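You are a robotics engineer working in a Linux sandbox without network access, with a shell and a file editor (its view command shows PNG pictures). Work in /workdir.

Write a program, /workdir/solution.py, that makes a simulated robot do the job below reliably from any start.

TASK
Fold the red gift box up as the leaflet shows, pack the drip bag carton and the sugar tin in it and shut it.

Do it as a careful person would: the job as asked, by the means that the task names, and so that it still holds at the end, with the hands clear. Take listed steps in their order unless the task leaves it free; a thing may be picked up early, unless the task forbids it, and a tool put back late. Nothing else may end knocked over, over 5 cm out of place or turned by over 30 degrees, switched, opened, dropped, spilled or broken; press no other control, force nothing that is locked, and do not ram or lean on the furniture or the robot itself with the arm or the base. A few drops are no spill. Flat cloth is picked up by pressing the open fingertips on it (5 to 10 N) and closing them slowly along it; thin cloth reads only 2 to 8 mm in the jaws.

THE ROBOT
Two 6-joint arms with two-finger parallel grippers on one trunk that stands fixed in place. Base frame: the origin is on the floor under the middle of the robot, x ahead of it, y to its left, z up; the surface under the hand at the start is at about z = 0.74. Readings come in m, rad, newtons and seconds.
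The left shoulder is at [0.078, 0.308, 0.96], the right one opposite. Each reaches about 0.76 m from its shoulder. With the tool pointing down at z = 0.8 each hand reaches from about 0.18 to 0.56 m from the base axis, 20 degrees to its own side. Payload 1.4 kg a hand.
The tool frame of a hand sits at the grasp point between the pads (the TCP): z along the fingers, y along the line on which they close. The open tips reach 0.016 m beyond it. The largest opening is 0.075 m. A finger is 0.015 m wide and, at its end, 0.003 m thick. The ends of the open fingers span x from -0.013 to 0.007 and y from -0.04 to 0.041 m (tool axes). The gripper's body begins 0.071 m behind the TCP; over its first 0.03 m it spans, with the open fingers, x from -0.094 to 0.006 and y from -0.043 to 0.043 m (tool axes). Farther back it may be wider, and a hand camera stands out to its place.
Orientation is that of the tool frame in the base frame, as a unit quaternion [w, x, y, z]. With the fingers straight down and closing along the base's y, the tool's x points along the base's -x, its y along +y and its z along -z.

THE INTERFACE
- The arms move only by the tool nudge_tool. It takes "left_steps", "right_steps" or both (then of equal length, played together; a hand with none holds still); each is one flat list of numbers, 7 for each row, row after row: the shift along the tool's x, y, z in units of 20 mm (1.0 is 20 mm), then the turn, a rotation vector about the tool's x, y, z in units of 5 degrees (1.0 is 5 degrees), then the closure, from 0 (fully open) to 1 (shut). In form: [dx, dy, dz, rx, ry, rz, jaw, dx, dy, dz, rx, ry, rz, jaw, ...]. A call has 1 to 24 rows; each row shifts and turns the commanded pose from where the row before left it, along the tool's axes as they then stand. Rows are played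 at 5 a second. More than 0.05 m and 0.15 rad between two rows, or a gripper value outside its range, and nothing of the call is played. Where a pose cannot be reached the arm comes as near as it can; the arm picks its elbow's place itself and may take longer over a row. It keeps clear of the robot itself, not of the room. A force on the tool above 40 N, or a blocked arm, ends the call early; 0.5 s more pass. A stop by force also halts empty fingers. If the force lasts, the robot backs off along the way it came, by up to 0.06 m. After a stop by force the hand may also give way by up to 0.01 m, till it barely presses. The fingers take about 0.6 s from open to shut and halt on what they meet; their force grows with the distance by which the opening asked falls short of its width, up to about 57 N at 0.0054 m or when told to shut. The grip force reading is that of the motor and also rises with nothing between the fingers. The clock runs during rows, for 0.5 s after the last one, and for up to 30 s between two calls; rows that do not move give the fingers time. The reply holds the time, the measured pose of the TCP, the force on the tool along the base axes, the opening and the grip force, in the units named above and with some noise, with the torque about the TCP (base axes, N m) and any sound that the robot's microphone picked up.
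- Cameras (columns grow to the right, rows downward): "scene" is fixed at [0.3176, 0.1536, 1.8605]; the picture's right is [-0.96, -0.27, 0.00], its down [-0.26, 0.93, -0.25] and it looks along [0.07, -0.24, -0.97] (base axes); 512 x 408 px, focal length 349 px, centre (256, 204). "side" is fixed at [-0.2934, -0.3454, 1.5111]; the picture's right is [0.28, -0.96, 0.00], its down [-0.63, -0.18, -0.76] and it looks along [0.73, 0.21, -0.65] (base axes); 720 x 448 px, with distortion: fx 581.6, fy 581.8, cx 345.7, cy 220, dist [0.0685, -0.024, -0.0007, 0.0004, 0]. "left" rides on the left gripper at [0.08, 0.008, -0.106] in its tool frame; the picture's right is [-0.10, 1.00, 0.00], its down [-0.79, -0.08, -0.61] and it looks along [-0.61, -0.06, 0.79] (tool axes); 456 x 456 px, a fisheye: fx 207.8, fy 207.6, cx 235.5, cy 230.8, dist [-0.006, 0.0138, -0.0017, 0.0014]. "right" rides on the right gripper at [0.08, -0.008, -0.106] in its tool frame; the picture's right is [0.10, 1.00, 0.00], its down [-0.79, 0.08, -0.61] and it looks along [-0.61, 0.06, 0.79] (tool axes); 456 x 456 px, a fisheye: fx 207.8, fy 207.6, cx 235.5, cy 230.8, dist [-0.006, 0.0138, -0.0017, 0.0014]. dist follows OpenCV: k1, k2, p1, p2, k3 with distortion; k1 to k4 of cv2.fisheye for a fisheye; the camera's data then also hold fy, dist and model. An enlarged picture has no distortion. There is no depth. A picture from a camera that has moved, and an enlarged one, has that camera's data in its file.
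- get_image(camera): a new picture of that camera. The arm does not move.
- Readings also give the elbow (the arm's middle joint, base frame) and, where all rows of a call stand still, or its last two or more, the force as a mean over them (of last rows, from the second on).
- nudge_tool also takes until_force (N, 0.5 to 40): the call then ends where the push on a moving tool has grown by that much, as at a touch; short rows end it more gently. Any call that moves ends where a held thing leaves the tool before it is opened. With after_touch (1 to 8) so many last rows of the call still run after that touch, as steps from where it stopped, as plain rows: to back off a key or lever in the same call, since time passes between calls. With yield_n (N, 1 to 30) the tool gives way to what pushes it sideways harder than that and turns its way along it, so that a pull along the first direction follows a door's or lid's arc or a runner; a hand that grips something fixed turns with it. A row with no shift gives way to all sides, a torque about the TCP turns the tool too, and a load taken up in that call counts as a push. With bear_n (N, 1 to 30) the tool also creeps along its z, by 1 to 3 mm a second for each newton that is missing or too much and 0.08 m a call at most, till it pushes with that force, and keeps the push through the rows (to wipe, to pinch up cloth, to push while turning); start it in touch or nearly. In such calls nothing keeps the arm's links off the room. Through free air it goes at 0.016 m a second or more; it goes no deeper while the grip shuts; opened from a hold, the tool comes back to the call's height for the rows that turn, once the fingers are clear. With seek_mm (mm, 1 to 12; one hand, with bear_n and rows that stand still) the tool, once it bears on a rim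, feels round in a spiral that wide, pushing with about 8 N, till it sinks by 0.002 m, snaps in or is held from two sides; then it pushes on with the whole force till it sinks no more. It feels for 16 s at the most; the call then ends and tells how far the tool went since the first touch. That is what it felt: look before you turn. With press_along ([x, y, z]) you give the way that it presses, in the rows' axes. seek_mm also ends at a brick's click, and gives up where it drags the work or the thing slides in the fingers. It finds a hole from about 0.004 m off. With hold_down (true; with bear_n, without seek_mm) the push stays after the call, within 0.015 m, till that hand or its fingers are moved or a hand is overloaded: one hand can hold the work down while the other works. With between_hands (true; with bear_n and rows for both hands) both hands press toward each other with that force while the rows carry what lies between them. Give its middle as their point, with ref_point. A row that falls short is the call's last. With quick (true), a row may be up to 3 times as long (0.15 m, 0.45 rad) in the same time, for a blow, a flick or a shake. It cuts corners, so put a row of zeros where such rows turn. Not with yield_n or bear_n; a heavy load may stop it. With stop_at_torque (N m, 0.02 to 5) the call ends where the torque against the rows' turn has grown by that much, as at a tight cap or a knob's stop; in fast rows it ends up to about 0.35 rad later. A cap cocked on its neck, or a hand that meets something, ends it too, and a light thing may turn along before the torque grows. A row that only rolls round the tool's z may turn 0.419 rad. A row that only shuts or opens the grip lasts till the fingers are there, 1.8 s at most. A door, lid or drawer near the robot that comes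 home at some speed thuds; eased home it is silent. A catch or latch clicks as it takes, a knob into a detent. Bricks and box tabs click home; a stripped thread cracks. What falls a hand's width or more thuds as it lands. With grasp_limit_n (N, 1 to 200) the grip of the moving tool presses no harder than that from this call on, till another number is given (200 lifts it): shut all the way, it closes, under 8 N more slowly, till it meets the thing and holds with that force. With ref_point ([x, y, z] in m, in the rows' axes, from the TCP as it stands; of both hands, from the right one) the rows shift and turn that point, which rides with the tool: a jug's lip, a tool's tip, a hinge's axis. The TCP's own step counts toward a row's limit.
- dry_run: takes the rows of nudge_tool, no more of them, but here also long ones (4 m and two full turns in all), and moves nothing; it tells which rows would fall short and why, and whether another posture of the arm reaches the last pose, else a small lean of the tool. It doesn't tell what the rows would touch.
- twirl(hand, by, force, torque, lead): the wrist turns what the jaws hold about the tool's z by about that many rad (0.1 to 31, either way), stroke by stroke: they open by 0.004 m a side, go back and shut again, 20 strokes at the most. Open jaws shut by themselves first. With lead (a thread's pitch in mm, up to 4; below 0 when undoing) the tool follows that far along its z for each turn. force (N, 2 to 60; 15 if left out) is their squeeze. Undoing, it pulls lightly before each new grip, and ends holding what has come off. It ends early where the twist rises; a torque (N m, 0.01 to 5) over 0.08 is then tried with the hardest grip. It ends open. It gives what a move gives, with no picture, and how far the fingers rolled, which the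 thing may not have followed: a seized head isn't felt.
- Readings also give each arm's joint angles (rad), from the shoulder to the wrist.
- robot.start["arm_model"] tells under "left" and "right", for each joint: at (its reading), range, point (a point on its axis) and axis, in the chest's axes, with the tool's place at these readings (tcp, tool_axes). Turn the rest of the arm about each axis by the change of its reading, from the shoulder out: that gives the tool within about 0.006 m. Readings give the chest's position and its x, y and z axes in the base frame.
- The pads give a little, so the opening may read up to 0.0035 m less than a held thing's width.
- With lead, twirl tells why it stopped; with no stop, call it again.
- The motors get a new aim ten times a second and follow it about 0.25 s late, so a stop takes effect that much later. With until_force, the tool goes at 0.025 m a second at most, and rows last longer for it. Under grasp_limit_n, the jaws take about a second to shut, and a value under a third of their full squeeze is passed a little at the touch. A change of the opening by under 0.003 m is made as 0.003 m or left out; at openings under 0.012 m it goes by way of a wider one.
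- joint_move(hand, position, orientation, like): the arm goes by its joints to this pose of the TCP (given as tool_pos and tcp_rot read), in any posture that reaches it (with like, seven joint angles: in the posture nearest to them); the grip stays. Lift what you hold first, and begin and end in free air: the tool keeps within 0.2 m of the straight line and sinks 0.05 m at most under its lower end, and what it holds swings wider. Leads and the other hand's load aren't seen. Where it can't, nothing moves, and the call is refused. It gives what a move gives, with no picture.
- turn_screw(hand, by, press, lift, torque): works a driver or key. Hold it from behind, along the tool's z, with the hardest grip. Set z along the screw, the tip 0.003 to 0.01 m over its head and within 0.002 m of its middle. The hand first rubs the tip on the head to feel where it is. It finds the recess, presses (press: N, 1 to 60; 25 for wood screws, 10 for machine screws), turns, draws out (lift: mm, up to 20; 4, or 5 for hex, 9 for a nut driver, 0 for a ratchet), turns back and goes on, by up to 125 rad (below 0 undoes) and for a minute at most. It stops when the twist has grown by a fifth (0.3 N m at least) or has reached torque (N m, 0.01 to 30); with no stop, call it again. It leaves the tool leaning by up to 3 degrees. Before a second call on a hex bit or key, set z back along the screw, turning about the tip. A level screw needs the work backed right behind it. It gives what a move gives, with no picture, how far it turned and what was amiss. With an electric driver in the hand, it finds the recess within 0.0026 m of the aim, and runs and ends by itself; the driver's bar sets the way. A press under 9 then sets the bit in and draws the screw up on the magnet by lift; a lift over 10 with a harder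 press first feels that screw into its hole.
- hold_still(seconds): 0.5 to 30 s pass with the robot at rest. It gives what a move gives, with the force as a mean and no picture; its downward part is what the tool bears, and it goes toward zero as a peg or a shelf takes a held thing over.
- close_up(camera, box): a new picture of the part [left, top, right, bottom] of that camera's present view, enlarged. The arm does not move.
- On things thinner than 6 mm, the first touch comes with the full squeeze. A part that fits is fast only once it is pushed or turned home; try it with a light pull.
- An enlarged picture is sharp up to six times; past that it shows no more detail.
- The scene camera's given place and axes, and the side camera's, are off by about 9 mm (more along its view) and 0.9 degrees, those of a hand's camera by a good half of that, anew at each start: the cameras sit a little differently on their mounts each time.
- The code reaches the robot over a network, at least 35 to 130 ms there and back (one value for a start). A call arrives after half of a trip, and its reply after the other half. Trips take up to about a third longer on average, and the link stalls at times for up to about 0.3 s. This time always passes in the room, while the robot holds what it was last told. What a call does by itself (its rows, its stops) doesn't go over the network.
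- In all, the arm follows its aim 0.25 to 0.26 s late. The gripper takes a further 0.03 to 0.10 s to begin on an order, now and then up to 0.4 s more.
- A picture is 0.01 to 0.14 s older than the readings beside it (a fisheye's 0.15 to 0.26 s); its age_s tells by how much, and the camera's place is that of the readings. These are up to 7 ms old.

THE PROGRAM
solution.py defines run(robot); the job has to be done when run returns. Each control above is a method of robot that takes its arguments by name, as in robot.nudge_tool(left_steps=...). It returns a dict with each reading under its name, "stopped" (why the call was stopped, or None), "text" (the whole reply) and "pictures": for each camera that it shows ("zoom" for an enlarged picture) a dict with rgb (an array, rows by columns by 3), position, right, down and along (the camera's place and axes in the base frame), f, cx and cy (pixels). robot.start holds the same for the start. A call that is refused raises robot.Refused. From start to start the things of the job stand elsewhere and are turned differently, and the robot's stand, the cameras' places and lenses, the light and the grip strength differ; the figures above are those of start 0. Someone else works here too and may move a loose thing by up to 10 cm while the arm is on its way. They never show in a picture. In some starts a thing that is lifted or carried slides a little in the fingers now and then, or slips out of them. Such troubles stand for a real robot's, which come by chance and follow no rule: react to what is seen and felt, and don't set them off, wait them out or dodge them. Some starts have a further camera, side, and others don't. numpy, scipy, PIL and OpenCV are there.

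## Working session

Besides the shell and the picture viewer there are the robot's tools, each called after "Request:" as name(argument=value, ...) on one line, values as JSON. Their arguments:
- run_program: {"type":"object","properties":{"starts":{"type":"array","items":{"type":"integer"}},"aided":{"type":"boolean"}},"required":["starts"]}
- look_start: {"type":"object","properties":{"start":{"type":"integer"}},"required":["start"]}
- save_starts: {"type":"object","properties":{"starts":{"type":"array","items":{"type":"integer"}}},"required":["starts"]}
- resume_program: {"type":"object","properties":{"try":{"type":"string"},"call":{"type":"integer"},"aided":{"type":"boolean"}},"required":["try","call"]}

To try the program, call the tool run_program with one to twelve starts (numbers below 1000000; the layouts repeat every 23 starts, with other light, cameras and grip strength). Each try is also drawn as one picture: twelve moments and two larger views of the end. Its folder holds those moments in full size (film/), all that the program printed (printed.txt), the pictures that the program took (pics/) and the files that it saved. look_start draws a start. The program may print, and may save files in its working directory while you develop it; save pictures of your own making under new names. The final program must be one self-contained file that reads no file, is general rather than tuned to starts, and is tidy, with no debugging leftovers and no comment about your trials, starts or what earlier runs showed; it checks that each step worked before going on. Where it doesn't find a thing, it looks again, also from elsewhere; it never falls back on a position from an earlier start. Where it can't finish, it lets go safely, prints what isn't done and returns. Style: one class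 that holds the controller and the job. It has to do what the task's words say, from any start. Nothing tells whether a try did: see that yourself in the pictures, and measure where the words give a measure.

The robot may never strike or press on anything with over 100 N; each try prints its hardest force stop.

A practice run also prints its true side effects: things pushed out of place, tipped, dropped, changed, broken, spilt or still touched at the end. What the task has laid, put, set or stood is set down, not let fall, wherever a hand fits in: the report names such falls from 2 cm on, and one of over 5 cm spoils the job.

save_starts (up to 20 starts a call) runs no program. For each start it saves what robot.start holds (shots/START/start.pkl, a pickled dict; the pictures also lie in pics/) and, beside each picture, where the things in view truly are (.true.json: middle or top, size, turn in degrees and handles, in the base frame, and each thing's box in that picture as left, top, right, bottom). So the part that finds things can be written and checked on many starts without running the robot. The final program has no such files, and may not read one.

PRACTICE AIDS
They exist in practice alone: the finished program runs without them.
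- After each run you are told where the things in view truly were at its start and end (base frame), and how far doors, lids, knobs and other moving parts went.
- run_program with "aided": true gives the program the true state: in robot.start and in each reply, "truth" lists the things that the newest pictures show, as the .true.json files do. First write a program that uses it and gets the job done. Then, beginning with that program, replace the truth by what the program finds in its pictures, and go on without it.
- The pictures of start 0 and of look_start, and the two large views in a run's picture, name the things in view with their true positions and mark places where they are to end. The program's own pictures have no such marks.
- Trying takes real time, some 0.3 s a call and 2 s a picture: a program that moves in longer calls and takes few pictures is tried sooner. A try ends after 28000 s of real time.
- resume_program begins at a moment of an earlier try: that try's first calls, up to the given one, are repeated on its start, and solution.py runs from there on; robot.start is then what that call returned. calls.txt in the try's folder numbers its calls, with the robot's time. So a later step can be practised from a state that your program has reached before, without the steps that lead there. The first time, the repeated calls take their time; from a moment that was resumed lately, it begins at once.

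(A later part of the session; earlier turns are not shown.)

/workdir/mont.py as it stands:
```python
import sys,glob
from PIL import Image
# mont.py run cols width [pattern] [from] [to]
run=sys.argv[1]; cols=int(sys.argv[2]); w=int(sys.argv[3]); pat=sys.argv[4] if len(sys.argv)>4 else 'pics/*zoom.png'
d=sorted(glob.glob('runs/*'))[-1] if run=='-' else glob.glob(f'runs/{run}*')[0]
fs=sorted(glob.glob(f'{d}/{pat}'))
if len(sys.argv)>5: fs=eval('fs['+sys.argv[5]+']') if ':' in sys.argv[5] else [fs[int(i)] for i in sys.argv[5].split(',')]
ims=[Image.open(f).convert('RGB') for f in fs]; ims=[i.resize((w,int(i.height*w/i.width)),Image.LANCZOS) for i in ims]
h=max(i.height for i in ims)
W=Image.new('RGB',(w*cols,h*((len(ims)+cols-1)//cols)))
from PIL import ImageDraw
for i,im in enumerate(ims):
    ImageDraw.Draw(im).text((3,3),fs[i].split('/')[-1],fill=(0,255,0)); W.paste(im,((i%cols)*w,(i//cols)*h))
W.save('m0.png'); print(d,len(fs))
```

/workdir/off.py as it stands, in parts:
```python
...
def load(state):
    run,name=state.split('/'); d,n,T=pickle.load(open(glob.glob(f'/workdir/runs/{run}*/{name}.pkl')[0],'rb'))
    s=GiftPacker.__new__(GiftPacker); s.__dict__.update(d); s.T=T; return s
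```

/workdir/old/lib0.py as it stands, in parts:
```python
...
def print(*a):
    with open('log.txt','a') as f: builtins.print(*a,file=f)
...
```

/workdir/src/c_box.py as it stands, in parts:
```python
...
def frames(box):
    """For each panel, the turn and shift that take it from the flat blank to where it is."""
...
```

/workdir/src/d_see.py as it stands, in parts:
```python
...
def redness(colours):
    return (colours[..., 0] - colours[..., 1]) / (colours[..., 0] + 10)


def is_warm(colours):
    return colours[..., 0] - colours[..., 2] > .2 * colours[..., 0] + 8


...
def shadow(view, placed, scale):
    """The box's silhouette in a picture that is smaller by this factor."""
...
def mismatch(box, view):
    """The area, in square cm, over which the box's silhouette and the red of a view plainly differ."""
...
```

Request:
run_program(starts=[24,40,41,42,43,45,49,54], aided=true)

```text
start 24: the program ran to its end; ended at 1765 s after 681 calls; force stops 0; side effects: none; picture: runs/082_start24/film.png
truly, at the start (base frame, m): red gift box middle [0.446, -0.007, 0.735], turned -59.0 degrees; drip bag carton middle [0.507, 0.315, 0.742], turned -146.0 degrees; red gift box inside top [0.45, -0.005, 0.736], turned -59.0 degrees; sugar tin middle [0.461, -0.354, 0.742], turned -160.0 degrees; red gift box front wall middle [0.375, -0.05, 0.735], turned to 0.0 degrees (shut 90.0, open 0.0); red gift box left front ear middle [0.317, 0.048, 0.735], turned to -0.0 degrees (shut 90.0, open 0.0); red gift box right front ear middle [0.435, -0.146, 0.735], turned to -0.0 degrees (shut 90.0, open 0.0); red gift box left outer wall middle [0.382, 0.098, 0.735], turned to -0.0 degrees (shut 90.0, open 0.0); red gift box left wall top middle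 [0.365, 0.127, 0.735], turned to 0.0 degrees (shut 90.0, open 0.0); red gift box right outer wall middle [0.51, -0.112, 0.735], turned to -0.0 degrees (shut 90.0, open 0.0); red gift box left inner wall middle [0.348, 0.154, 0.735], turned to 0.0 degrees (shut 90.0, open 0.0); red gift box right wall top middle [0.527, -0.14, 0.735], turned to 0.0 degrees (shut 90.0, open 0.0); red gift box right inner wall middle [0.544, -0.168, 0.735], turned to 0.0 degrees (shut 90.0, open 0.0); red gift box back wall middle [0.518, 0.037, 0.735], turned to -0.0 degrees (shut 90.0, open 0.0); red gift box left back ear middle [0.457, 0.133, 0.735], turned to 0.0 degrees (shut 90.0, open 0.0); red gift box right back ear middle [0.575, -0.061, 0.735], turned to 0.0 degrees (shut 90.0, open 0.0)
truly, at the end (base frame, m): red gift box middle [0.445, 0.013, 0.735], turned -71.0 degrees; drip bag carton middle [0.439, 0.005, 0.745], turned 110.0 degrees; red gift box inside top [0.448, 0.014, 0.736], turned -71.0 degrees; sugar tin middle [0.438, 0.008, 0.763], turned -71.0 degrees; red gift box left wall top middle [0.415, 0.098, 0.794], turned to 93.3 degrees (shut 90.0, open 0.0); red gift box left outer wall middle [0.414, 0.101, 0.765], turned to 89.5 degrees (shut 90.0, open 0.0); red gift box left back ear middle [0.443, 0.108, 0.762], turned to 89.5 degrees (shut 90.0, open 0.0); red gift box left inner wall middle [0.416, 0.094, 0.764], turned to 86.0 degrees (shut 90.0, open 0.0); red gift box left front ear middle [0.386, 0.088, 0.763], turned to 89.5 degrees (shut 90.0, open 0.0); red gift box left lid wing middle [0.419, 0.089, 0.77], turned to 93.4 degrees (shut 90.0, open 0.0); red gift box right front ear middle [0.446, -0.082, 0.763], turned to 89.5 degrees (shut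 90.0, open 0.0); red gift box right wall top middle [0.475, -0.072, 0.794], turned to 93.2 degrees (shut 90.0, open 0.0); red gift box right outer wall middle [0.476, -0.076, 0.765], turned to 89.5 degrees (shut 90.0, open 0.0); red gift box right inner wall middle [0.473, -0.069, 0.764], turned to 86.1 degrees (shut 90.0, open 0.0); red gift box right lid wing middle [0.473, -0.065, 0.77], turned to 89.1 degrees (shut 90.0, open 0.0); red gift box right back ear middle [0.503, -0.062, 0.762], turned to 89.5 degrees (shut 90.0, open 0.0)
truly, parts that move: red gift box front wall turns from 90 (shut) to 0 (open) degrees: 0 at the start, 0 to 146.8 on the way, 89.2 at the end; red gift box left front ear turns from 90 (shut) to 0 (open) degrees: -0 at the start, -27.9 to 153.7 on the way, 89.5 at the end; red gift box right front ear turns from 90 (shut) to 0 (open) degrees: -0 at the start, -27.9 to 159.9 on the way, 89.5 at the end; red gift box left outer wall turns from 90 (shut) to 0 (open) degrees: -0 at the start, -0.4 to 90.4 on the way, 89.5 at the end; red gift box left wall top turns from 90 (shut) to 0 (open) degrees: 0 at the start, 0 to 98.7 on the way, 93.3 at the end; red gift box right outer wall turns from 90 (shut) to 0 (open) degrees: -0 at the start, -0.3 to 90.3 on the way, 89.5 at the end; red gift box left inner wall turns from 90 (shut) to 0 (open) degrees: 0 at the start, 0 to 104.4 on the way, 86 at the end; red gift box right wall top turns from 90 (shut) to 0 (open) degrees: 0 at the start, 0 to 98.3 on the way, 93.2 at the end
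The box is folded, packed and shut.

start 40: the program ran to its end; ended at 1841 s after 703 calls; force stops 0; side effects: none; picture: runs/082_start40/film.png
truly, at the start (base frame, m): red gift box middle [0.453, 0.034, 0.742], turned -119.0 degrees; drip bag carton middle [0.445, 0.295, 0.75], turned -78.0 degrees; red gift box inside top [0.457, 0.032, 0.744], turned -119.0 degrees; sugar tin middle [0.56, -0.33, 0.75], turned 86.0 degrees; red gift box front wall middle [0.38, 0.074, 0.742], turned to 0.0 degrees (shut 90.0, open 0.0); red gift box right front ear middle [0.327, -0.027, 0.742], turned to -0.0 degrees (shut 90.0, open 0.0); red gift box left front ear middle [0.435, 0.173, 0.742], turned to -0.0 degrees (shut 90.0, open 0.0); red gift box right outer wall middle [0.395, -0.074, 0.742], turned to -0.0 degrees (shut 90.0, open 0.0); red gift box left outer wall middle [0.512, 0.142, 0.742], turned to -0.0 degrees (shut 90.0, open 0.0); red gift box right wall top middle [0.379, -0.103, 0.742], turned to 0.0 degrees (shut 90.0, open 0.0); red gift box left wall top middle [0.528, 0.171, 0.742], turned to 0.0 degrees (shut 90.0, open 0.0); red gift box back wall middle [0.527, -0.006, 0.742], turned to -0.0 degrees (shut 90.0, open 0.0); red gift box right inner wall middle [0.364, -0.131, 0.742], turned to 0.0 degrees (shut 90.0, open 0.0); red gift box left inner wall middle [0.543, 0.199, 0.742], turned to 0.0 degrees (shut 90.0, open 0.0); red gift box right back ear middle [0.471, -0.105, 0.742], turned to 0.0 degrees (shut 90.0, open 0.0); red gift box left back ear middle [0.58, 0.095, 0.742], turned to 0.0 degrees (shut 90.0, open 0.0)
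truly, at the end (base frame, m): red gift box middle [0.406, -0.01, 0.742], turned -85.0 degrees; drip bag carton middle [0.403, -0.009, 0.753], turned -87.0 degrees; red gift box inside top [0.41, -0.009, 0.744], turned -85.0 degrees; sugar tin middle [0.404, -0.007, 0.771], turned -86.0 degrees; red gift box right wall top middle [0.413, -0.1, 0.801], turned to 93.5 degrees (shut 90.0, open 0.0); red gift box left wall top middle [0.399, 0.08, 0.801], turned to 93.6 degrees (shut 90.0, open 0.0); red gift box right front ear middle [0.383, -0.102, 0.771], turned to 89.5 degrees (shut 90.0, open 0.0); red gift box right outer wall middle [0.414, -0.103, 0.772], turned to 89.5 degrees (shut 90.0, open 0.0); red gift box right inner wall middle [0.413, -0.096, 0.772], turned to 85.8 degrees (shut 90.0, open 0.0); red gift box right lid wing middle [0.413, -0.09, 0.777], turned to 93.1 degrees (shut 90.0, open 0.0); red gift box left outer wall middle [0.399, 0.083, 0.772], turned to 89.5 degrees (shut 90.0, open 0.0); red gift box left front ear middle [0.368, 0.078, 0.771], turned to 89.5 degrees (shut 90.0, open 0.0); red gift box right back ear middle [0.443, -0.097, 0.77], turned to 89.5 degrees (shut 90.0, open 0.0); red gift box left inner wall middle [0.399, 0.076, 0.772], turned to 85.7 degrees (shut 90.0, open 0.0); red gift box left lid wing middle [0.4, 0.071, 0.777], turned to 91.7 degrees (shut 90.0, open 0.0); red gift box left back ear middle [0.428, 0.082, 0.77], turned to 89.5 degrees (shut 90.0, open 0.0)
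truly, parts that move: red gift box front wall turns from 90 (shut) to 0 (open) degrees: 0 at the start, 0 to 147 on the way, 89.2 at the end; red gift box right front ear turns from 90 (shut) to 0 (open) degrees: -0 at the start, -27.9 to 157.4 on the way, 89.5 at the end; red gift box left front ear turns from 90 (shut) to 0 (open) degrees: -0 at the start, -27.9 to 155.4 on the way, 89.5 at the end; red gift box right outer wall turns from 90 (shut) to 0 (open) degrees: -0 at the start, -0.1 to 90.5 on the way, 89.5 at the end; red gift box left outer wall turns from 90 (shut) to 0 (open) degrees: -0 at the start, -0.1 to 90.4 on the way, 89.5 at the end; red gift box right wall top turns from 90 (shut) to 0 (open) degrees: 0 at the start, -0.1 to 98 on the way, 93.5 at the end; red gift box left wall top turns from 90 (shut) to 0 (open) degrees: 0 at the start, 0 to 98.6 on the way, 93.6 at the end; red gift box back wall turns from 90 (shut) to 0 (open) degrees: -0 at the start, -0.1 to 160.3 on the way, 91.1 at the end
folding the right side: the tabs did not click
The box is folded, packed and shut.

start 41: the program ran to its end; ended at 422 s after 201 calls; force stops 0; side effects: none; picture: runs/082_start41/film.png
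truly, at the start (base frame, m): red gift box middle [0.377, 0.014, 0.748], turned -37.0 degrees; drip bag carton middle [0.378, 0.374, 0.755], turned 43.0 degrees; red gift box inside top [0.379, 0.017, 0.749], turned -37.0 degrees; sugar tin middle [0.557, -0.22, 0.755], turned 47.0 degrees; red gift box left back ear middle [0.337, 0.148, 0.748], turned to 0.0 degrees (shut 90.0, open 0.0); red gift box left outer wall middle [0.279, 0.088, 0.748], turned to -0.0 degrees (shut 90.0, open 0.0); red gift box left wall top middle [0.253, 0.108, 0.748], turned to -0.0 degrees (shut 90.0, open 0.0); red gift box left inner wall middle [0.227, 0.128, 0.748], turned to 0.0 degrees (shut 90.0, open 0.0); red gift box left lid wing middle [0.395, 0.208, 0.748], turned to 0.0 degrees (shut 90.0, open 0.0); red gift box back wall middle [0.428, 0.08, 0.748], turned to -0.0 degrees (shut 90.0, open 0.0); red gift box left front ear middle [0.237, 0.017, 0.748], turned to -0.0 degrees (shut 90.0, open 0.0); red gift box lid middle [0.477, 0.145, 0.748], turned to -0.0 degrees (shut 90.0, open 0.0); red gift box front wall middle [0.326, -0.053, 0.748], turned to 0.0 degrees (shut 90.0, open 0.0); red gift box tuck flap middle [0.525, 0.207, 0.748], turned to -0.0 degrees (shut 90.0, open 0.0); red gift box right back ear middle [0.517, 0.01, 0.748], turned to 0.0 degrees (shut 90.0, open 0.0); red gift box right outer wall middle [0.475, -0.061, 0.748], turned to -0.0 degrees (shut 90.0, open 0.0)
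truly, at the end (base frame, m): red gift box middle [0.413, -0.044, 0.748], turned -4.0 degrees; drip bag carton middle [0.378, 0.455, 0.755], turned 43.0 degrees; red gift box inside top [0.413, -0.04, 0.749], turned -4.0 degrees; sugar tin middle [0.521, -0.356, 0.755], turned 37.0 degrees; red gift box tuck flap middle [0.43, 0.197, 0.768], turned to 0.0 degrees (shut 90.0, open 0.0); red gift box left lid wing middle [0.321, 0.128, 0.756], turned to 0.1 degrees (shut 90.0, open 0.0); red gift box left front ear middle [0.294, -0.118, 0.748], turned to 0.0 degrees (shut 90.0, open 0.0); red gift box front wall middle [0.407, -0.127, 0.748], turned to -0.0 degrees (shut 90.0, open 0.0); red gift box lid middle [0.425, 0.12, 0.756], turned to 9.0 degrees (shut 90.0, open 0.0); red gift box right front ear middle [0.521, -0.134, 0.748], turned to 0.0 degrees (shut 90.0, open 0.0); red gift box right lid wing middle [0.528, 0.113, 0.756], turned to 0.1 degrees (shut 90.0, open 0.0); red gift box left back ear middle [0.306, 0.046, 0.748], turned to 0.1 degrees (shut 90.0, open 0.0); red gift box left outer wall middle [0.29, -0.036, 0.748], turned to 0.0 degrees (shut 90.0, open 0.0); red gift box back wall middle [0.419, 0.039, 0.748], turned to -0.0 degrees (shut 90.0, open 0.0); red gift box left wall top middle [0.258, -0.033, 0.748], turned to -0.0 degrees (shut 90.0, open 0.0); red gift box left inner wall middle [0.225, -0.031, 0.748], turned to -0.0 degrees (shut 90.0, open 0.0)
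truly, parts that move: red gift box left back ear turns from 90 (shut) to 0 (open) degrees: 0 at the start, 0 to 0.1 on the way, 0.1 at the end; red gift box left outer wall turns from 90 (shut) to 0 (open) degrees: -0 at the start, -0 to -0 on the way, 0 at the end; red gift box left wall top turns from 90 (shut) to 0 (open) degrees: -0 at the start, -0 to -0 on the way, -0 at the end; red gift box left inner wall turns from 90 (shut) to 0 (open) degrees: 0 at the start, 0 to 0 on the way, -0 at the end; red gift box left lid wing turns from 90 (shut) to 0 (open) degrees: 0 at the start, 0 to 0.1 on the way, 0.1 at the end; red gift box back wall turns from 90 (shut) to 0 (open) degrees: -0 at the start, -0 to -0 on the way, -0 at the end; red gift box left front ear turns from 90 (shut) to 0 (open) degrees: -0 at the start, -0 to -0 on the way, 0 at the end; red gift box lid turns from 90 (shut) to 0 (open) degrees: -0 at the start, -0 to 27.6 on the way, 9 at the end
Not finished (the box was not found): the walls are not up, the sides are not folded, the things are not packed, the lid is not shut

start 42: the program ran to its end; ended at 1778 s after 681 calls; force stops 0; side effects: none; picture: runs/082_start42/film.png
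truly, at the start (base frame, m): red gift box middle [0.477, -0.127, 0.736], turned -102.0 degrees; drip bag carton middle [0.622, 0.164, 0.744], turned 149.0 degrees; red gift box inside top [0.481, -0.128, 0.738], turned -102.0 degrees; sugar tin middle [0.4, -0.504, 0.744], turned 148.0 degrees; red gift box right inner wall middle [0.437, -0.311, 0.736], turned to 0.0 degrees (shut 90.0, open 0.0); red gift box right front ear middle [0.373, -0.221, 0.736], turned to -0.0 degrees (shut 90.0, open 0.0); red gift box right wall top middle [0.444, -0.279, 0.736], turned to 0.0 degrees (shut 90.0, open 0.0); red gift box right outer wall middle [0.451, -0.247, 0.736], turned to -0.0 degrees (shut 90.0, open 0.0); red gift box right back ear middle [0.533, -0.255, 0.736], turned to 0.0 degrees (shut 90.0, open 0.0); red gift box front wall middle [0.395, -0.11, 0.736], turned to 0.0 degrees (shut 90.0, open 0.0); red gift box back wall middle [0.558, -0.144, 0.736], turned to -0.0 degrees (shut 90.0, open 0.0); red gift box right lid wing middle [0.617, -0.263, 0.736], turned to 0.0 degrees (shut 90.0, open 0.0); red gift box left front ear middle [0.42, 0.001, 0.736], turned to -0.0 degrees (shut 90.0, open 0.0); red gift box lid middle [0.638, -0.161, 0.736], turned to -0.0 degrees (shut 90.0, open 0.0); red gift box left outer wall middle [0.502, -0.007, 0.736], turned to -0.0 degrees (shut 90.0, open 0.0); red gift box left back ear middle [0.581, -0.033, 0.736], turned to 0.0 degrees (shut 90.0, open 0.0)
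truly, at the end (base frame, m): red gift box middle [0.427, -0.003, 0.736], turned -89.0 degrees; drip bag carton middle [0.426, -0.003, 0.747], turned 91.0 degrees; red gift box inside top [0.431, -0.003, 0.738], turned -89.0 degrees; sugar tin middle [0.427, -0.003, 0.765], turned -90.0 degrees; red gift box right wall top middle [0.428, -0.093, 0.795], turned to 93.4 degrees (shut 90.0, open 0.0); red gift box left wall top middle [0.426, 0.087, 0.795], turned to 93.6 degrees (shut 90.0, open 0.0); red gift box right front ear middle [0.398, -0.094, 0.765], turned to 89.5 degrees (shut 90.0, open 0.0); red gift box right outer wall middle [0.428, -0.097, 0.766], turned to 89.5 degrees (shut 90.0, open 0.0); red gift box left front ear middle [0.395, 0.087, 0.765], turned to 89.5 degrees (shut 90.0, open 0.0); red gift box left outer wall middle [0.426, 0.091, 0.766], turned to 89.5 degrees (shut 90.0, open 0.0); red gift box right inner wall middle [0.428, -0.089, 0.766], turned to 85.9 degrees (shut 90.0, open 0.0); red gift box right lid wing middle [0.429, -0.083, 0.772], turned to 96.3 degrees (shut 90.0, open 0.0); red gift box left inner wall middle [0.426, 0.083, 0.766], turned to 85.7 degrees (shut 90.0, open 0.0); red gift box left lid wing middle [0.427, 0.078, 0.772], turned to 92.2 degrees (shut 90.0, open 0.0); red gift box right back ear middle [0.458, -0.093, 0.764], turned to 89.5 degrees (shut 90.0, open 0.0); red gift box left back ear middle [0.455, 0.088, 0.764], turned to 89.5 degrees (shut 90.0, open 0.0)
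truly, parts that move: red gift box right inner wall turns from 90 (shut) to 0 (open) degrees: 0 at the start, 0 to 110.9 on the way, 85.9 at the end; red gift box right front ear turns from 90 (shut) to 0 (open) degrees: -0 at the start, -27.9 to 161.2 on the way, 89.5 at the end; red gift box right wall top turns from 90 (shut) to 0 (open) degrees: 0 at the start, 0 to 98.3 on the way, 93.4 at the end; red gift box right outer wall turns from 90 (shut) to 0 (open) degrees: -0 at the start, -0.3 to 90.4 on the way, 89.5 at the end; red gift box right back ear turns from 90 (shut) to 0 (open) degrees: 0 at the start, -75.1 to 150.3 on the way, 89.5 at the end; red gift box front wall turns from 90 (shut) to 0 (open) degrees: 0 at the start, 0 to 146.7 on the way, 89.2 at the end; red gift box back wall turns from 90 (shut) to 0 (open) degrees: -0 at the start, -0.1 to 160 on the way, 91.3 at the end; red gift box right lid wing turns from 90 (shut) to 0 (open) degrees: 0 at the start, 0 to 165.4 on the way, 96.3 at the end
folding the right side: the tabs did not click
folding the right side: the tabs did not click
The box is folded, packed and shut.

start 43: the program ran to its end; ended at 1760 s after 669 calls; force stops 0; side effects: none; picture: runs/082_start43/film.png
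truly, at the start (base frame, m): red gift box middle [0.402, -0.038, 0.747], turned -139.0 degrees; drip bag carton middle [0.358, 0.25, 0.754], turned 63.0 degrees; red gift box inside top [0.405, -0.041, 0.748], turned -139.0 degrees; sugar tin middle [0.383, -0.338, 0.754], turned 166.0 degrees; red gift box front wall middle [0.348, 0.025, 0.747], turned to 0.0 degrees (shut 90.0, open 0.0); red gift box left front ear middle [0.434, 0.099, 0.747], turned to -0.0 degrees (shut 90.0, open 0.0); red gift box right front ear middle [0.263, -0.051, 0.747], turned to -0.0 degrees (shut 90.0, open 0.0); red gift box right back ear middle [0.371, -0.174, 0.747], turned to 0.0 degrees (shut 90.0, open 0.0); red gift box right inner wall middle [0.261, -0.161, 0.747], turned to 0.0 degrees (shut 90.0, open 0.0); red gift box right wall top middle [0.285, -0.14, 0.747], turned to 0.0 degrees (shut 90.0, open 0.0); red gift box right outer wall middle [0.31, -0.119, 0.747], turned to -0.0 degrees (shut 90.0, open 0.0); red gift box right lid wing middle [0.433, -0.231, 0.747], turned to 0.0 degrees (shut 90.0, open 0.0); red gift box left outer wall middle [0.495, 0.043, 0.747], turned to -0.0 degrees (shut 90.0, open 0.0); red gift box left wall top middle [0.52, 0.065, 0.747], turned to 0.0 degrees (shut 90.0, open 0.0); red gift box back wall middle [0.457, -0.101, 0.747], turned to -0.0 degrees (shut 90.0, open 0.0); red gift box left inner wall middle [0.544, 0.086, 0.747], turned to 0.0 degrees (shut 90.0, open 0.0)
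truly, at the end (base frame, m): red gift box middle [0.404, 0.007, 0.747], turned -84.0 degrees; drip bag carton middle [0.399, 0.008, 0.757], turned -84.0 degrees; red gift box inside top [0.408, 0.008, 0.748], turned -84.0 degrees; sugar tin middle [0.403, 0.004, 0.775], turned -84.0 degrees; red gift box left wall top middle [0.395, 0.097, 0.806], turned to 93.2 degrees (shut 90.0, open 0.0); red gift box right wall top middle [0.413, -0.083, 0.806], turned to 93.5 degrees (shut 90.0, open 0.0); red gift box right front ear middle [0.383, -0.086, 0.775], turned to 89.5 degrees (shut 90.0, open 0.0); red gift box left outer wall middle [0.395, 0.1, 0.776], turned to 89.5 degrees (shut 90.0, open 0.0); red gift box right outer wall middle [0.414, -0.086, 0.776], turned to 89.5 degrees (shut 90.0, open 0.0); red gift box left front ear middle [0.365, 0.094, 0.775], turned to 89.5 degrees (shut 90.0, open 0.0); red gift box left inner wall middle [0.396, 0.093, 0.776], turned to 86.1 degrees (shut 90.0, open 0.0); red gift box right inner wall middle [0.413, -0.079, 0.776], turned to 85.8 degrees (shut 90.0, open 0.0); red gift box right lid wing middle [0.413, -0.073, 0.782], turned to 92.4 degrees (shut 90.0, open 0.0); red gift box left back ear middle [0.425, 0.1, 0.774], turned to 89.5 degrees (shut 90.0, open 0.0); red gift box left lid wing middle [0.397, 0.085, 0.782], turned to 101.2 degrees (shut 90.0, open 0.0); red gift box right back ear middle [0.443, -0.079, 0.774], turned to 89.5 degrees (shut 90.0, open 0.0)
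truly, parts that move: red gift box front wall turns from 90 (shut) to 0 (open) degrees: 0 at the start, 0 to 147.1 on the way, 89.3 at the end; red gift box left front ear turns from 90 (shut) to 0 (open) degrees: -0 at the start, -28.3 to 151.8 on the way, 89.5 at the end; red gift box right front ear turns from 90 (shut) to 0 (open) degrees: -0 at the start, -28.3 to 156.7 on the way, 89.5 at the end; red gift box right back ear turns from 90 (shut) to 0 (open) degrees: 0 at the start, -75.7 to 151 on the way, 89.5 at the end; red gift box right inner wall turns from 90 (shut) to 0 (open) degrees: 0 at the start, 0 to 108 on the way, 85.8 at the end; red gift box right wall top turns from 90 (shut) to 0 (open) degrees: 0 at the start, -1.2 to 98.2 on the way, 93.5 at the end; red gift box right outer wall turns from 90 (shut) to 0 (open) degrees: -0 at the start, -0 to 90.4 on the way, 89.5 at the end; red gift box right lid wing turns from 90 (shut) to 0 (open) degrees: 0 at the start, 0 to 158.1 on the way, 92.4 at the end
The box is folded, packed and shut.

start 45: the program ran to its end; ended at 1852 s after 704 calls; force stops 0; side effects: none; picture: runs/082_start45/film.png
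truly, at the start (base frame, m): red gift box middle [0.458, 0.076, 0.749], turned -86.0 degrees; drip bag carton middle [0.508, 0.422, 0.757], turned -132.0 degrees; red gift box inside top [0.462, 0.076, 0.751], turned -86.0 degrees; sugar tin middle [0.518, -0.292, 0.757], turned 41.0 degrees; red gift box right front ear middle [0.383, -0.043, 0.749], turned to -0.0 degrees (shut 90.0, open 0.0); red gift box right inner wall middle [0.47, -0.112, 0.749], turned to 0.0 degrees (shut 90.0, open 0.0); red gift box right wall top middle [0.468, -0.08, 0.749], turned to 0.0 degrees (shut 90.0, open 0.0); red gift box right outer wall middle [0.466, -0.047, 0.749], turned to -0.0 degrees (shut 90.0, open 0.0); red gift box front wall middle [0.375, 0.07, 0.749], turned to 0.0 degrees (shut 90.0, open 0.0); red gift box right back ear middle [0.547, -0.033, 0.749], turned to 0.0 degrees (shut 90.0, open 0.0); red gift box back wall middle [0.542, 0.081, 0.749], turned to -0.0 degrees (shut 90.0, open 0.0); red gift box left front ear middle [0.369, 0.184, 0.749], turned to -0.0 degrees (shut 90.0, open 0.0); red gift box left inner wall middle [0.446, 0.263, 0.749], turned to 0.0 degrees (shut 90.0, open 0.0); red gift box right lid wing middle [0.63, -0.018, 0.749], turned to 0.0 degrees (shut 90.0, open 0.0); red gift box left outer wall middle [0.45, 0.198, 0.749], turned to -0.0 degrees (shut 90.0, open 0.0); red gift box left wall top middle [0.448, 0.231, 0.749], turned to 0.0 degrees (shut 90.0, open 0.0)
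truly, at the end (base frame, m): red gift box middle [0.409, -0.008, 0.749], turned -83.0 degrees; drip bag carton middle [0.408, -0.009, 0.76], turned 97.0 degrees; red gift box inside top [0.413, -0.008, 0.751], turned -83.0 degrees; sugar tin middle [0.408, -0.006, 0.778], turned 97.0 degrees; red gift box left wall top middle [0.398, 0.081, 0.808], turned to 93.6 degrees (shut 90.0, open 0.0); red gift box right wall top middle [0.42, -0.098, 0.808], turned to 92.5 degrees (shut 90.0, open 0.0); red gift box right front ear middle [0.39, -0.101, 0.778], turned to 89.5 degrees (shut 90.0, open 0.0); red gift box left outer wall middle [0.397, 0.085, 0.779], turned to 89.5 degrees (shut 90.0, open 0.0); red gift box right outer wall middle [0.42, -0.101, 0.779], turned to 89.5 degrees (shut 90.0, open 0.0); red gift box left front ear middle [0.367, 0.078, 0.778], turned to 89.5 degrees (shut 90.0, open 0.0); red gift box left inner wall middle [0.398, 0.078, 0.779], turned to 85.7 degrees (shut 90.0, open 0.0); red gift box right inner wall middle [0.42, -0.094, 0.779], turned to 86.8 degrees (shut 90.0, open 0.0); red gift box left back ear middle [0.427, 0.085, 0.777], turned to 89.5 degrees (shut 90.0, open 0.0); red gift box right lid wing middle [0.42, -0.088, 0.785], turned to 92.1 degrees (shut 90.0, open 0.0); red gift box left lid wing middle [0.4, 0.072, 0.785], turned to 94.4 degrees (shut 90.0, open 0.0); red gift box right back ear middle [0.449, -0.094, 0.777], turned to 89.5 degrees (shut 90.0, open 0.0)
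truly, parts that move: red gift box right front ear turns from 90 (shut) to 0 (open) degrees: -0 at the start, -27.9 to 157.1 on the way, 89.5 at the end; red gift box right inner wall turns from 90 (shut) to 0 (open) degrees: 0 at the start, 0 to 135 on the way, 86.8 at the end; red gift box right wall top turns from 90 (shut) to 0 (open) degrees: 0 at the start, -0.3 to 94 on the way, 92.5 at the end; red gift box right outer wall turns from 90 (shut) to 0 (open) degrees: -0 at the start, -0.1 to 90.5 on the way, 89.5 at the end; red gift box front wall turns from 90 (shut) to 0 (open) degrees: 0 at the start, 0 to 146.8 on the way, 89.2 at the end; red gift box right back ear turns from 90 (shut) to 0 (open) degrees: 0 at the start, -74.6 to 152.5 on the way, 89.5 at the end; red gift box back wall turns from 90 (shut) to 0 (open) degrees: -0 at the start, -0.1 to 159.9 on the way, 91.2 at the end; red gift box left front ear turns from 90 (shut) to 0 (open) degrees: -0 at the start, -27.9 to 156.3 on the way, 89.5 at the end
folding the right side: the tabs did not click
folding the left side: the tabs did not click
The box is folded, packed and shut.

start 49: the program ran to its end; ended at 1582 s after 668 calls; force stops 0; side effects: none; picture: runs/082_start49/film.png
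truly, at the start (base frame, m): red gift box middle [0.42, 0.067, 0.734], turned -150.0 degrees; drip bag carton middle [0.504, 0.302, 0.741], turned -64.0 degrees; red gift box inside top [0.422, 0.063, 0.735], turned -150.0 degrees; sugar tin middle [0.289, -0.351, 0.741], turned 56.0 degrees; red gift box right back ear middle [0.362, -0.061, 0.734], turned to 0.0 degrees (shut 90.0, open 0.0); red gift box right lid wing middle [0.412, -0.129, 0.734], turned to 0.0 degrees (shut 90.0, open 0.0); red gift box right inner wall middle [0.256, -0.026, 0.734], turned to 0.0 degrees (shut 90.0, open 0.0); red gift box right wall top middle [0.284, -0.01, 0.734], turned to 0.0 degrees (shut 90.0, open 0.0); red gift box right outer wall middle [0.313, 0.006, 0.734], turned to -0.0 degrees (shut 90.0, open 0.0); red gift box back wall middle [0.461, -0.006, 0.734], turned to -0.0 degrees (shut 90.0, open 0.0); red gift box lid middle [0.502, -0.077, 0.734], turned to -0.0 degrees (shut 90.0, open 0.0); red gift box right front ear middle [0.281, 0.082, 0.734], turned to -0.0 degrees (shut 90.0, open 0.0); red gift box tuck flap middle [0.54, -0.145, 0.734], turned to -0.0 degrees (shut 90.0, open 0.0); red gift box front wall middle [0.379, 0.139, 0.734], turned to 0.0 degrees (shut 90.0, open 0.0); red gift box left lid wing middle [0.592, -0.026, 0.734], turned to 0.0 degrees (shut 90.0, open 0.0); red gift box left back ear middle [0.559, 0.051, 0.734], turned to 0.0 degrees (shut 90.0, open 0.0)
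truly, at the end (base frame, m): red gift box middle [0.376, -0.022, 0.734], turned -99.0 degrees; drip bag carton middle [0.372, -0.02, 0.744], turned -99.0 degrees; red gift box inside top [0.38, -0.023, 0.735], turned -99.0 degrees; sugar tin middle [0.373, -0.023, 0.762], turned -99.0 degrees; red gift box right lid wing middle [0.409, -0.133, 0.846], turned to 1.1 degrees (shut 90.0, open 0.0); red gift box right wall top middle [0.361, -0.111, 0.793], turned to 93.4 degrees (shut 90.0, open 0.0); red gift box right outer wall middle [0.361, -0.115, 0.763], turned to 89.5 degrees (shut 90.0, open 0.0); red gift box right back ear middle [0.391, -0.116, 0.762], turned to 89.5 degrees (shut 90.0, open 0.0); red gift box right inner wall middle [0.362, -0.108, 0.763], turned to 85.9 degrees (shut 90.0, open 0.0); red gift box right front ear middle [0.331, -0.106, 0.762], turned to 89.5 degrees (shut 90.0, open 0.0); red gift box tuck flap middle [0.423, -0.03, 0.923], turned to -1.4 degrees (shut 90.0, open 0.0); red gift box left lid wing middle [0.418, 0.053, 0.844], turned to 91.4 degrees (shut 90.0, open 0.0); red gift box left wall top middle [0.39, 0.067, 0.793], turned to 93.1 degrees (shut 90.0, open 0.0); red gift box left front ear middle [0.36, 0.071, 0.762], turned to 89.5 degrees (shut 90.0, open 0.0); red gift box lid middle [0.426, -0.031, 0.845], turned to 2.9 degrees (shut 90.0, open 0.0); red gift box left outer wall middle [0.391, 0.07, 0.763], turned to 89.5 degrees (shut 90.0, open 0.0)
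truly, parts that move: red gift box right back ear turns from 90 (shut) to 0 (open) degrees: 0 at the start, -73.9 to 150.5 on the way, 89.5 at the end; red gift box right lid wing turns from 90 (shut) to 0 (open) degrees: 0 at the start, 0 to 1.2 on the way, 1.1 at the end; red gift box right inner wall turns from 90 (shut) to 0 (open) degrees: 0 at the start, 0 to 110.4 on the way, 85.9 at the end; red gift box right wall top turns from 90 (shut) to 0 (open) degrees: 0 at the start, 0 to 98.2 on the way, 93.4 at the end; red gift box right outer wall turns from 90 (shut) to 0 (open) degrees: -0 at the start, -0 to 90.4 on the way, 89.5 at the end; red gift box back wall turns from 90 (shut) to 0 (open) degrees: -0 at the start, -0.2 to 159.7 on the way, 90.1 at the end; red gift box lid turns from 90 (shut) to 0 (open) degrees: -0 at the start, -63.2 to 27.2 on the way, 2.9 at the end; red gift box right front ear turns from 90 (shut) to 0 (open) degrees: -0 at the start, -44.2 to 156 on the way, 89.5 at the end
folding the right wing: out of reach, approached as far as the arm can: row 4 (row 4: the arm would meet the robot's body; short by 0.009 m and 0.035 rad)
folding the right wing: out of reach, approached as far as the arm can: row 4 (row 4: the arm would meet the robot's body; short by 0.022 m and 0.087 rad)
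folding the right wing: out of reach, approached as far as the arm can: row 3 (row 3: the arm would meet the robot's body; short by 0.004 m and 0.017 rad)
folding the right wing: out of reach, approached as far as the arm can: row 3 (row 3: the arm would meet the robot's body; short by 0.021 m and 0.07 rad)
Not finished (folding the right wing failed 4 times): the lid is not shut

start 54: the program ran to its end; ended at 1595 s after 613 calls; force stops 0; side effects: none; picture: runs/082_start54/film.png
truly, at the start (base frame, m): red gift box middle [0.482, -0.076, 0.744], turned 70.0 degrees; drip bag carton middle [0.408, 0.232, 0.752], turned -128.0 degrees; red gift box inside top [0.478, -0.075, 0.746], turned 70.0 degrees; sugar tin middle [0.644, -0.37, 0.752], turned 164.0 degrees; red gift box right lid wing middle [0.361, 0.078, 0.744], turned to 0.0 degrees (shut 90.0, open 0.0); red gift box tuck flap middle [0.253, 0.007, 0.744], turned to -0.0 degrees (shut 90.0, open 0.0); red gift box lid middle [0.326, -0.02, 0.744], turned to -0.0 degrees (shut 90.0, open 0.0); red gift box right back ear middle [0.443, 0.059, 0.744], turned to 0.0 degrees (shut 90.0, open 0.0); red gift box back wall middle [0.403, -0.048, 0.744], turned to -0.0 degrees (shut 90.0, open 0.0); red gift box right outer wall middle [0.524, 0.039, 0.744], turned to -0.0 degrees (shut 90.0, open 0.0); red gift box left lid wing middle [0.291, -0.117, 0.744], turned to 0.0 degrees (shut 90.0, open 0.0); red gift box right wall top middle [0.535, 0.07, 0.744], turned to 0.0 degrees (shut 90.0, open 0.0); red gift box right inner wall middle [0.546, 0.101, 0.744], turned to 0.0 degrees (shut 90.0, open 0.0); red gift box left back ear middle [0.366, -0.155, 0.744], turned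 to 0.0 degrees (shut 90.0, open 0.0); red gift box right front ear middle [0.598, 0.003, 0.744], turned to -0.0 degrees (shut 90.0, open 0.0); red gift box left inner wall middle [0.418, -0.253, 0.744], turned to 0.0 degrees (shut 90.0, open 0.0)
truly, at the end (base frame, m): red gift box middle [0.428, -0.007, 0.744], turned -88.0 degrees; drip bag carton middle [0.425, -0.007, 0.755], turned 92.0 degrees; red gift box inside top [0.432, -0.007, 0.746], turned -88.0 degrees; sugar tin middle [0.427, -0.006, 0.773], turned -89.0 degrees; red gift box right wall top middle [0.432, -0.097, 0.803], turned to 93.6 degrees (shut 90.0, open 0.0); red gift box right front ear middle [0.401, -0.098, 0.773], turned to 89.5 degrees (shut 90.0, open 0.0); red gift box right outer wall middle [0.432, -0.101, 0.774], turned to 89.5 degrees (shut 90.0, open 0.0); red gift box right inner wall middle [0.431, -0.094, 0.774], turned to 85.7 degrees (shut 90.0, open 0.0); red gift box left wall top middle [0.425, 0.083, 0.803], turned to 93.3 degrees (shut 90.0, open 0.0); red gift box right lid wing middle [0.432, -0.088, 0.78], turned to 93.9 degrees (shut 90.0, open 0.0); red gift box right back ear middle [0.461, -0.096, 0.772], turned to 89.5 degrees (shut 90.0, open 0.0); red gift box left front ear middle [0.394, 0.082, 0.773], turned to 89.5 degrees (shut 90.0, open 0.0); red gift box left outer wall middle [0.425, 0.086, 0.774], turned to 89.5 degrees (shut 90.0, open 0.0); red gift box left inner wall middle [0.425, 0.079, 0.774], turned to 86.0 degrees (shut 90.0, open 0.0); red gift box left lid wing middle [0.426, 0.073, 0.78], turned to 94.5 degrees (shut 90.0, open 0.0); red gift box left back ear middle [0.455, 0.084, 0.772], turned to 89.5 degrees (shut 90.0, open 0.0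)
truly, parts that move: red gift box right lid wing turns from 90 (shut) to 0 (open) degrees: 0 at the start, 0 to 160.2 on the way, 93.9 at the end; red gift box tuck flap turns from 90 (shut) to 0 (open) degrees: -0 at the start, -4.5 to 120.4 on the way, 88.3 at the end; red gift box lid turns from 90 (shut) to 0 (open) degrees: -0 at the start, -65.9 to 91.3 on the way, 91.3 at the end; red gift box right back ear turns from 90 (shut) to 0 (open) degrees: 0 at the start, -74.8 to 151.3 on the way, 89.5 at the end; red gift box back wall turns from 90 (shut) to 0 (open) degrees: -0 at the start, -0.1 to 159.9 on the way, 91.2 at the end; red gift box right outer wall turns from 90 (shut) to 0 (open) degrees: -0 at the start, -0.1 to 90.4 on the way, 89.5 at the end; red gift box left lid wing turns from 90 (shut) to 0 (open) degrees: 0 at the start, 0 to 161.1 on the way, 94.5 at the end; red gift box right wall top turns from 90 (shut) to 0 (open) degrees: 0 at the start, 0 to 98.5 on the way, 93.6 at the end
The box is folded, packed and shut.
```

```bash
cd /workdir; ./S 082 41 slant_lid; ./S 082 49 put_in;  for s in 40 42 45; do ./S 082 $s slant_side put_in | cut -c1-260; done; python mont.py 082_start41 4 400 'pics/*zoom.png' '-4:'
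```

```text
>> slant_lid|~ lid=28 tuck=8| LOOK views=12|[201] END t=420 real 396 lid=9 tuck=0|
>> put_in| IK MISS 451 (13, 'left', [270.0, 450.0, 1000.0], [-0.5, 0.07, 1.62, 1.39, 1.58, -0.51])| IK MISS 477 (13, 'left', [270.0, 450.0, 1000.0], [-0.5, 0.07, 1.62, 1.39, 1.58, -0.51])| spot suga None [ 7. -6. -2.]|[481]
>> put_in| spot suga right [ 7. -6. -2.]| spot suga right [ 9. -6. -5.]| spot suga right [ 7. -6. -5.]| IK MISS 500 (13, 'left', [270.0, 450.0, 1000.0], [-0.5, 0.07, 1.62, 1.39, 1.58, -0.51])|[507]
>> fold_wing|[513] pinch 2.3 back=91 LO=90 lid=14 tuck=2|~ dbox [ 1 6 0 -2 0] LO=90 LW=156 lid=16|[532] dbox [0 1 0 1 0] LW=92 lid=4 tuck=-1
>> turn_box|[535] pinch 2.3|[543]
>> fold_wing| SHORT 546 right (row 24: the arm would meet the robot's body; short by 0.011 m and 0.035 rad)| SHORT 549 right (row 4: the arm would meet the robot's body; short by 0.011 m and 0.035 rad)| SHORT 552 right (row 4: the arm would meet the robot's body; short by 0.014 m and 0.052 rad)| SHORT 555 right (row 4: the arm would meet the robot's body; short by 0.012 m and 0.052 rad)| SHORT 558 right (row 4: the arm would meet the robot's body; short by 0.009 m and 0.035 rad)|[572]
>> fold_wing 1| SHORT 576 right (row 1: the arm would meet the robot's body; short by 0.021 m and 0.07 rad)| SHORT 579 right (row 4: the arm would meet the robot's body; short by 0.024 m and 0.087 rad)| SHORT 582 right (row 4: the arm would meet the robot's body; short by 0.022 m and 0.07 rad)| SHORT 585 right (row 4: the arm would meet the robot's body; short by 0.025 m and 0.087 rad)| SHORT 588 right (row 4: the arm would meet the robot's body; short by 0.022 m and 0.087 rad)|[602] dbox [0 0 0 0 0]
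>> fold_wing 2| SHORT 606 right (row 1: the arm would meet the robot's body; short by 0.004 m and 0.017 rad)| SHORT 609 right (row 3: the arm would meet the robot's body; short by 0.009 m and 0.035 rad)| SHORT 612 right (row 3: the arm would meet the robot's body; short by 0.018 m and 0.052 rad)| SHORT 615 right (row 3: the arm would meet the robot's body; short by 0.012 m and 0.035 rad)| SHORT 618 right (row 3: the arm would meet the robot's body; short by 0.004 m and 0.017 rad)|[632] dbox [1 1 0 1 0]
>> fold_wing 3| SHORT 636 right (row 3: the arm would meet the robot's body; short by 0.01 m and 0.035 rad)| SHORT 639 right (row 3: the arm would meet the robot's body; short by 0.022 m and 0.087 rad)| SHORT 642 right (row 3: the arm would meet the robot's body; short by 0.02 m and 0.07 rad)| SHORT 645 right (row 3: the arm would meet the robot's body; short by 0.021 m and 0.07 rad)| SHORT 648 right (row 3: the arm would meet the robot's body; short by 0.021 m and 0.07 rad)|[668] END t=1580 real 1590 dbox [0 2 0 1 0] lid=3|
>> slant_side|~ dbox [1 1 0 0 0] RI=21 RT=14|[396] dbox [0 1 0 0 0] RI=8 RT=-0
>> slant_side 1|~ dbox [1 2 0 0 0] RI=25 RT=12|[412] dbox [1 0 0 0 0] RI=11 RT=1
>> fold_side|~ dbox [1 1 0 0 0] RFE=89 RI=39 RO=88 RT=98|[446] dbox [0 0 0 1 0] RI=109 RO=90 RT=70
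>> fold_side 1|~ dbox [0 0 0 0 0] front=87 RI=57 RO=89 RT=98|~ RI=83 RT=75| HEARD 460 heard: click, click|[476] dbox [0 0 0 1 0] back=88 front=88 RI=86 RT=94
>> slant_side|~ LI=22 LT=15|[494] LI=9 LT=3
>> fold_side|~ LBE=89 LFE=89 LI=34 LO=88 LT=99| HEARD 508 heard: click, click|[529] dbox [0 1 0 1 0] back=89 front=89 LI=86 LO=90 LT=94
>> put_in|
>> slant_side|~ RI=20 RT=15|[351] dbox [ 0 0 -1 -1 0] RI=7 RT=3
>> fold_side|~ dbox [ 0 0 -1 0 0] RBE=89 RFE=91 RI=37 RO=89 RT=98| LOOK RT=101/70|[385] dbox [ 0 -1 -1 0 0] RFE=90 RI=109 RT=70
>> fold_side 1|~ RI=58 RO=88 RT=86|~ RI=83 RT=76| LOOK RT=107/70 RI=80/109|[419] dbox [ 1 -1 -1 -1 0] front=86 RI=109 RO=90 RT=70
>> fold_side 2| STOPPED 424 row 17 (right hand): the held thing left the tool|~ dbox [-3 3 -1 -1 0] RFE=88 RI=78 RO=83 RT=53| STOPPED 429 row 6 (right hand): the held thing left the tool|~ dbox [-4 3 -1 0 0] RI=91 RO=88 RT=67| HEARD 438 heard: click, click|[45
>> slant_side|~ LI=21 LT=16|[472] dbox [ 0 -1 0 0 0] LI=8 LT=4
>> fold_side|~ dbox [ 0 -1 -1 0 0] LBE=89 LFE=90 LI=38 LO=88 LT=98| HEARD 486 heard: click, click|[502] dbox [ 1 -1 -1 0 0] back=90 front=89 LI=86 LO=90 LT=94
>> turn_box|[505] pinch 2.0 dbox [0 2 0 0 0]|[518] dbox [ 1 -1 -1 0 0]
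>> put_in|
>> slant_side|~ RI=22 RT=14|[359] dbox [1 0 0 0 0] RI=9 RT=0
>> slant_side 1|~ RI=50 RO=4 RT=13|[376] dbox [0 1 0 0 0] RI=24 RO=0 RT=0
>> fold_side|~ RFE=89 RI=127 RO=88 RT=14| STOPPED 386 row 8 (right hand): the held thing left the tool|[413] dbox [0 0 0 1 0] RFE=90 RI=80 RO=51 RT=34
>> fold_side 1|~ dbox [0 0 0 0 0] RFE=89 RI=70 RO=89 RT=93|~ RI=94 RT=66| HEARD 434 heard: click, click|[443] RI=86 RT=93
>> slant_side|~ dbox [0 1 0 0 0] LI=22 LT=15|[461] dbox [0 0 0 0 0] LI=9 LT=3
>> fold_side|~ LBE=90 LFE=90 LI=31 LO=88 LT=99| LOOK LT=100/70 LI=79/109|[495] dbox [0 1 0 0 0] LBE=90 LFE=90 LI=109 LO=90 LT=70
>> fold_side 1|~ LI=62 LT=98|~ LI=82 LO=88 LT=75| HEARD 510 heard: click, click|[530] dbox [0 0 0 0 0] back=89 front=89 LI=86 LO=90 LT=94
>> put_in|
runs/082_start41 4
```

View /workdir/m0.png

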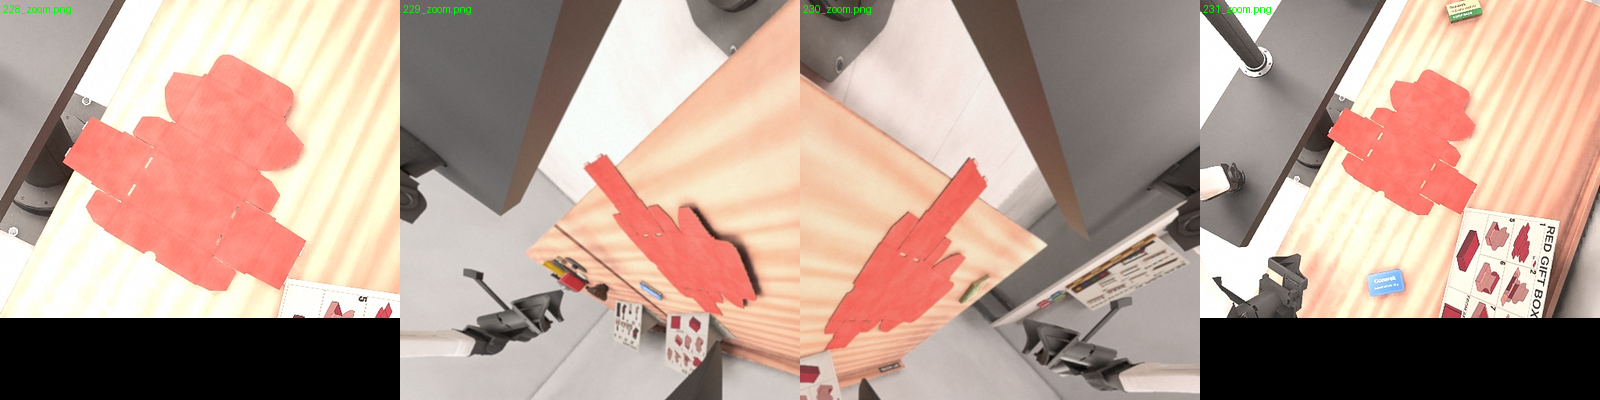

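```bash
cd /workdir && cat > tl.py <<'E'
import sys,glob,pickle
exec(''.join(open(f).read() for f in sorted(glob.glob('src/[a-d]_*.py'))))
f=sorted(glob.glob('runs/082_start41/look*.pkl'))[-1]
views,guess,truth,goal,seen=pickle.load(open(f,'rb'))
raw=[cv2.imdecode(v.image,1) for v in views]
for v,r in zip(views,raw): v.image=cv2.GaussianBlur(r.astype(np.float32),(0,0),.7)
print([v.limit for v in views], mismatch(truth,views[0]))
ims=[]
for v in views:
    m=shadow(v,frames(truth),1)>0; r=redness(v.image)
    print(np.percentile(r[m],[5,50,95]).round(2), np.percentile(r[~m&is_warm(v.image)],[5,50,95,99]).round(2))
    ims.append(cv2.resize(np.dstack([np.clip(r*400,0,255),m*100,(r>v.limit)*200]).astype(np.uint8),(456,456)))
cv2.imwrite('m0.png',np.hstack(ims))
E
python tl.py
```

```text
[np.float32(0.34455463), np.float32(0.35476726), np.float32(0.34218577)] 0.0
[0.39 0.5  0.53] [0.11 0.19 0.29 0.47]
[0.38 0.52 0.55] [0.11 0.19 0.27 0.41]
[0.39 0.48 0.52] [0.1  0.2  0.33 0.59]
```

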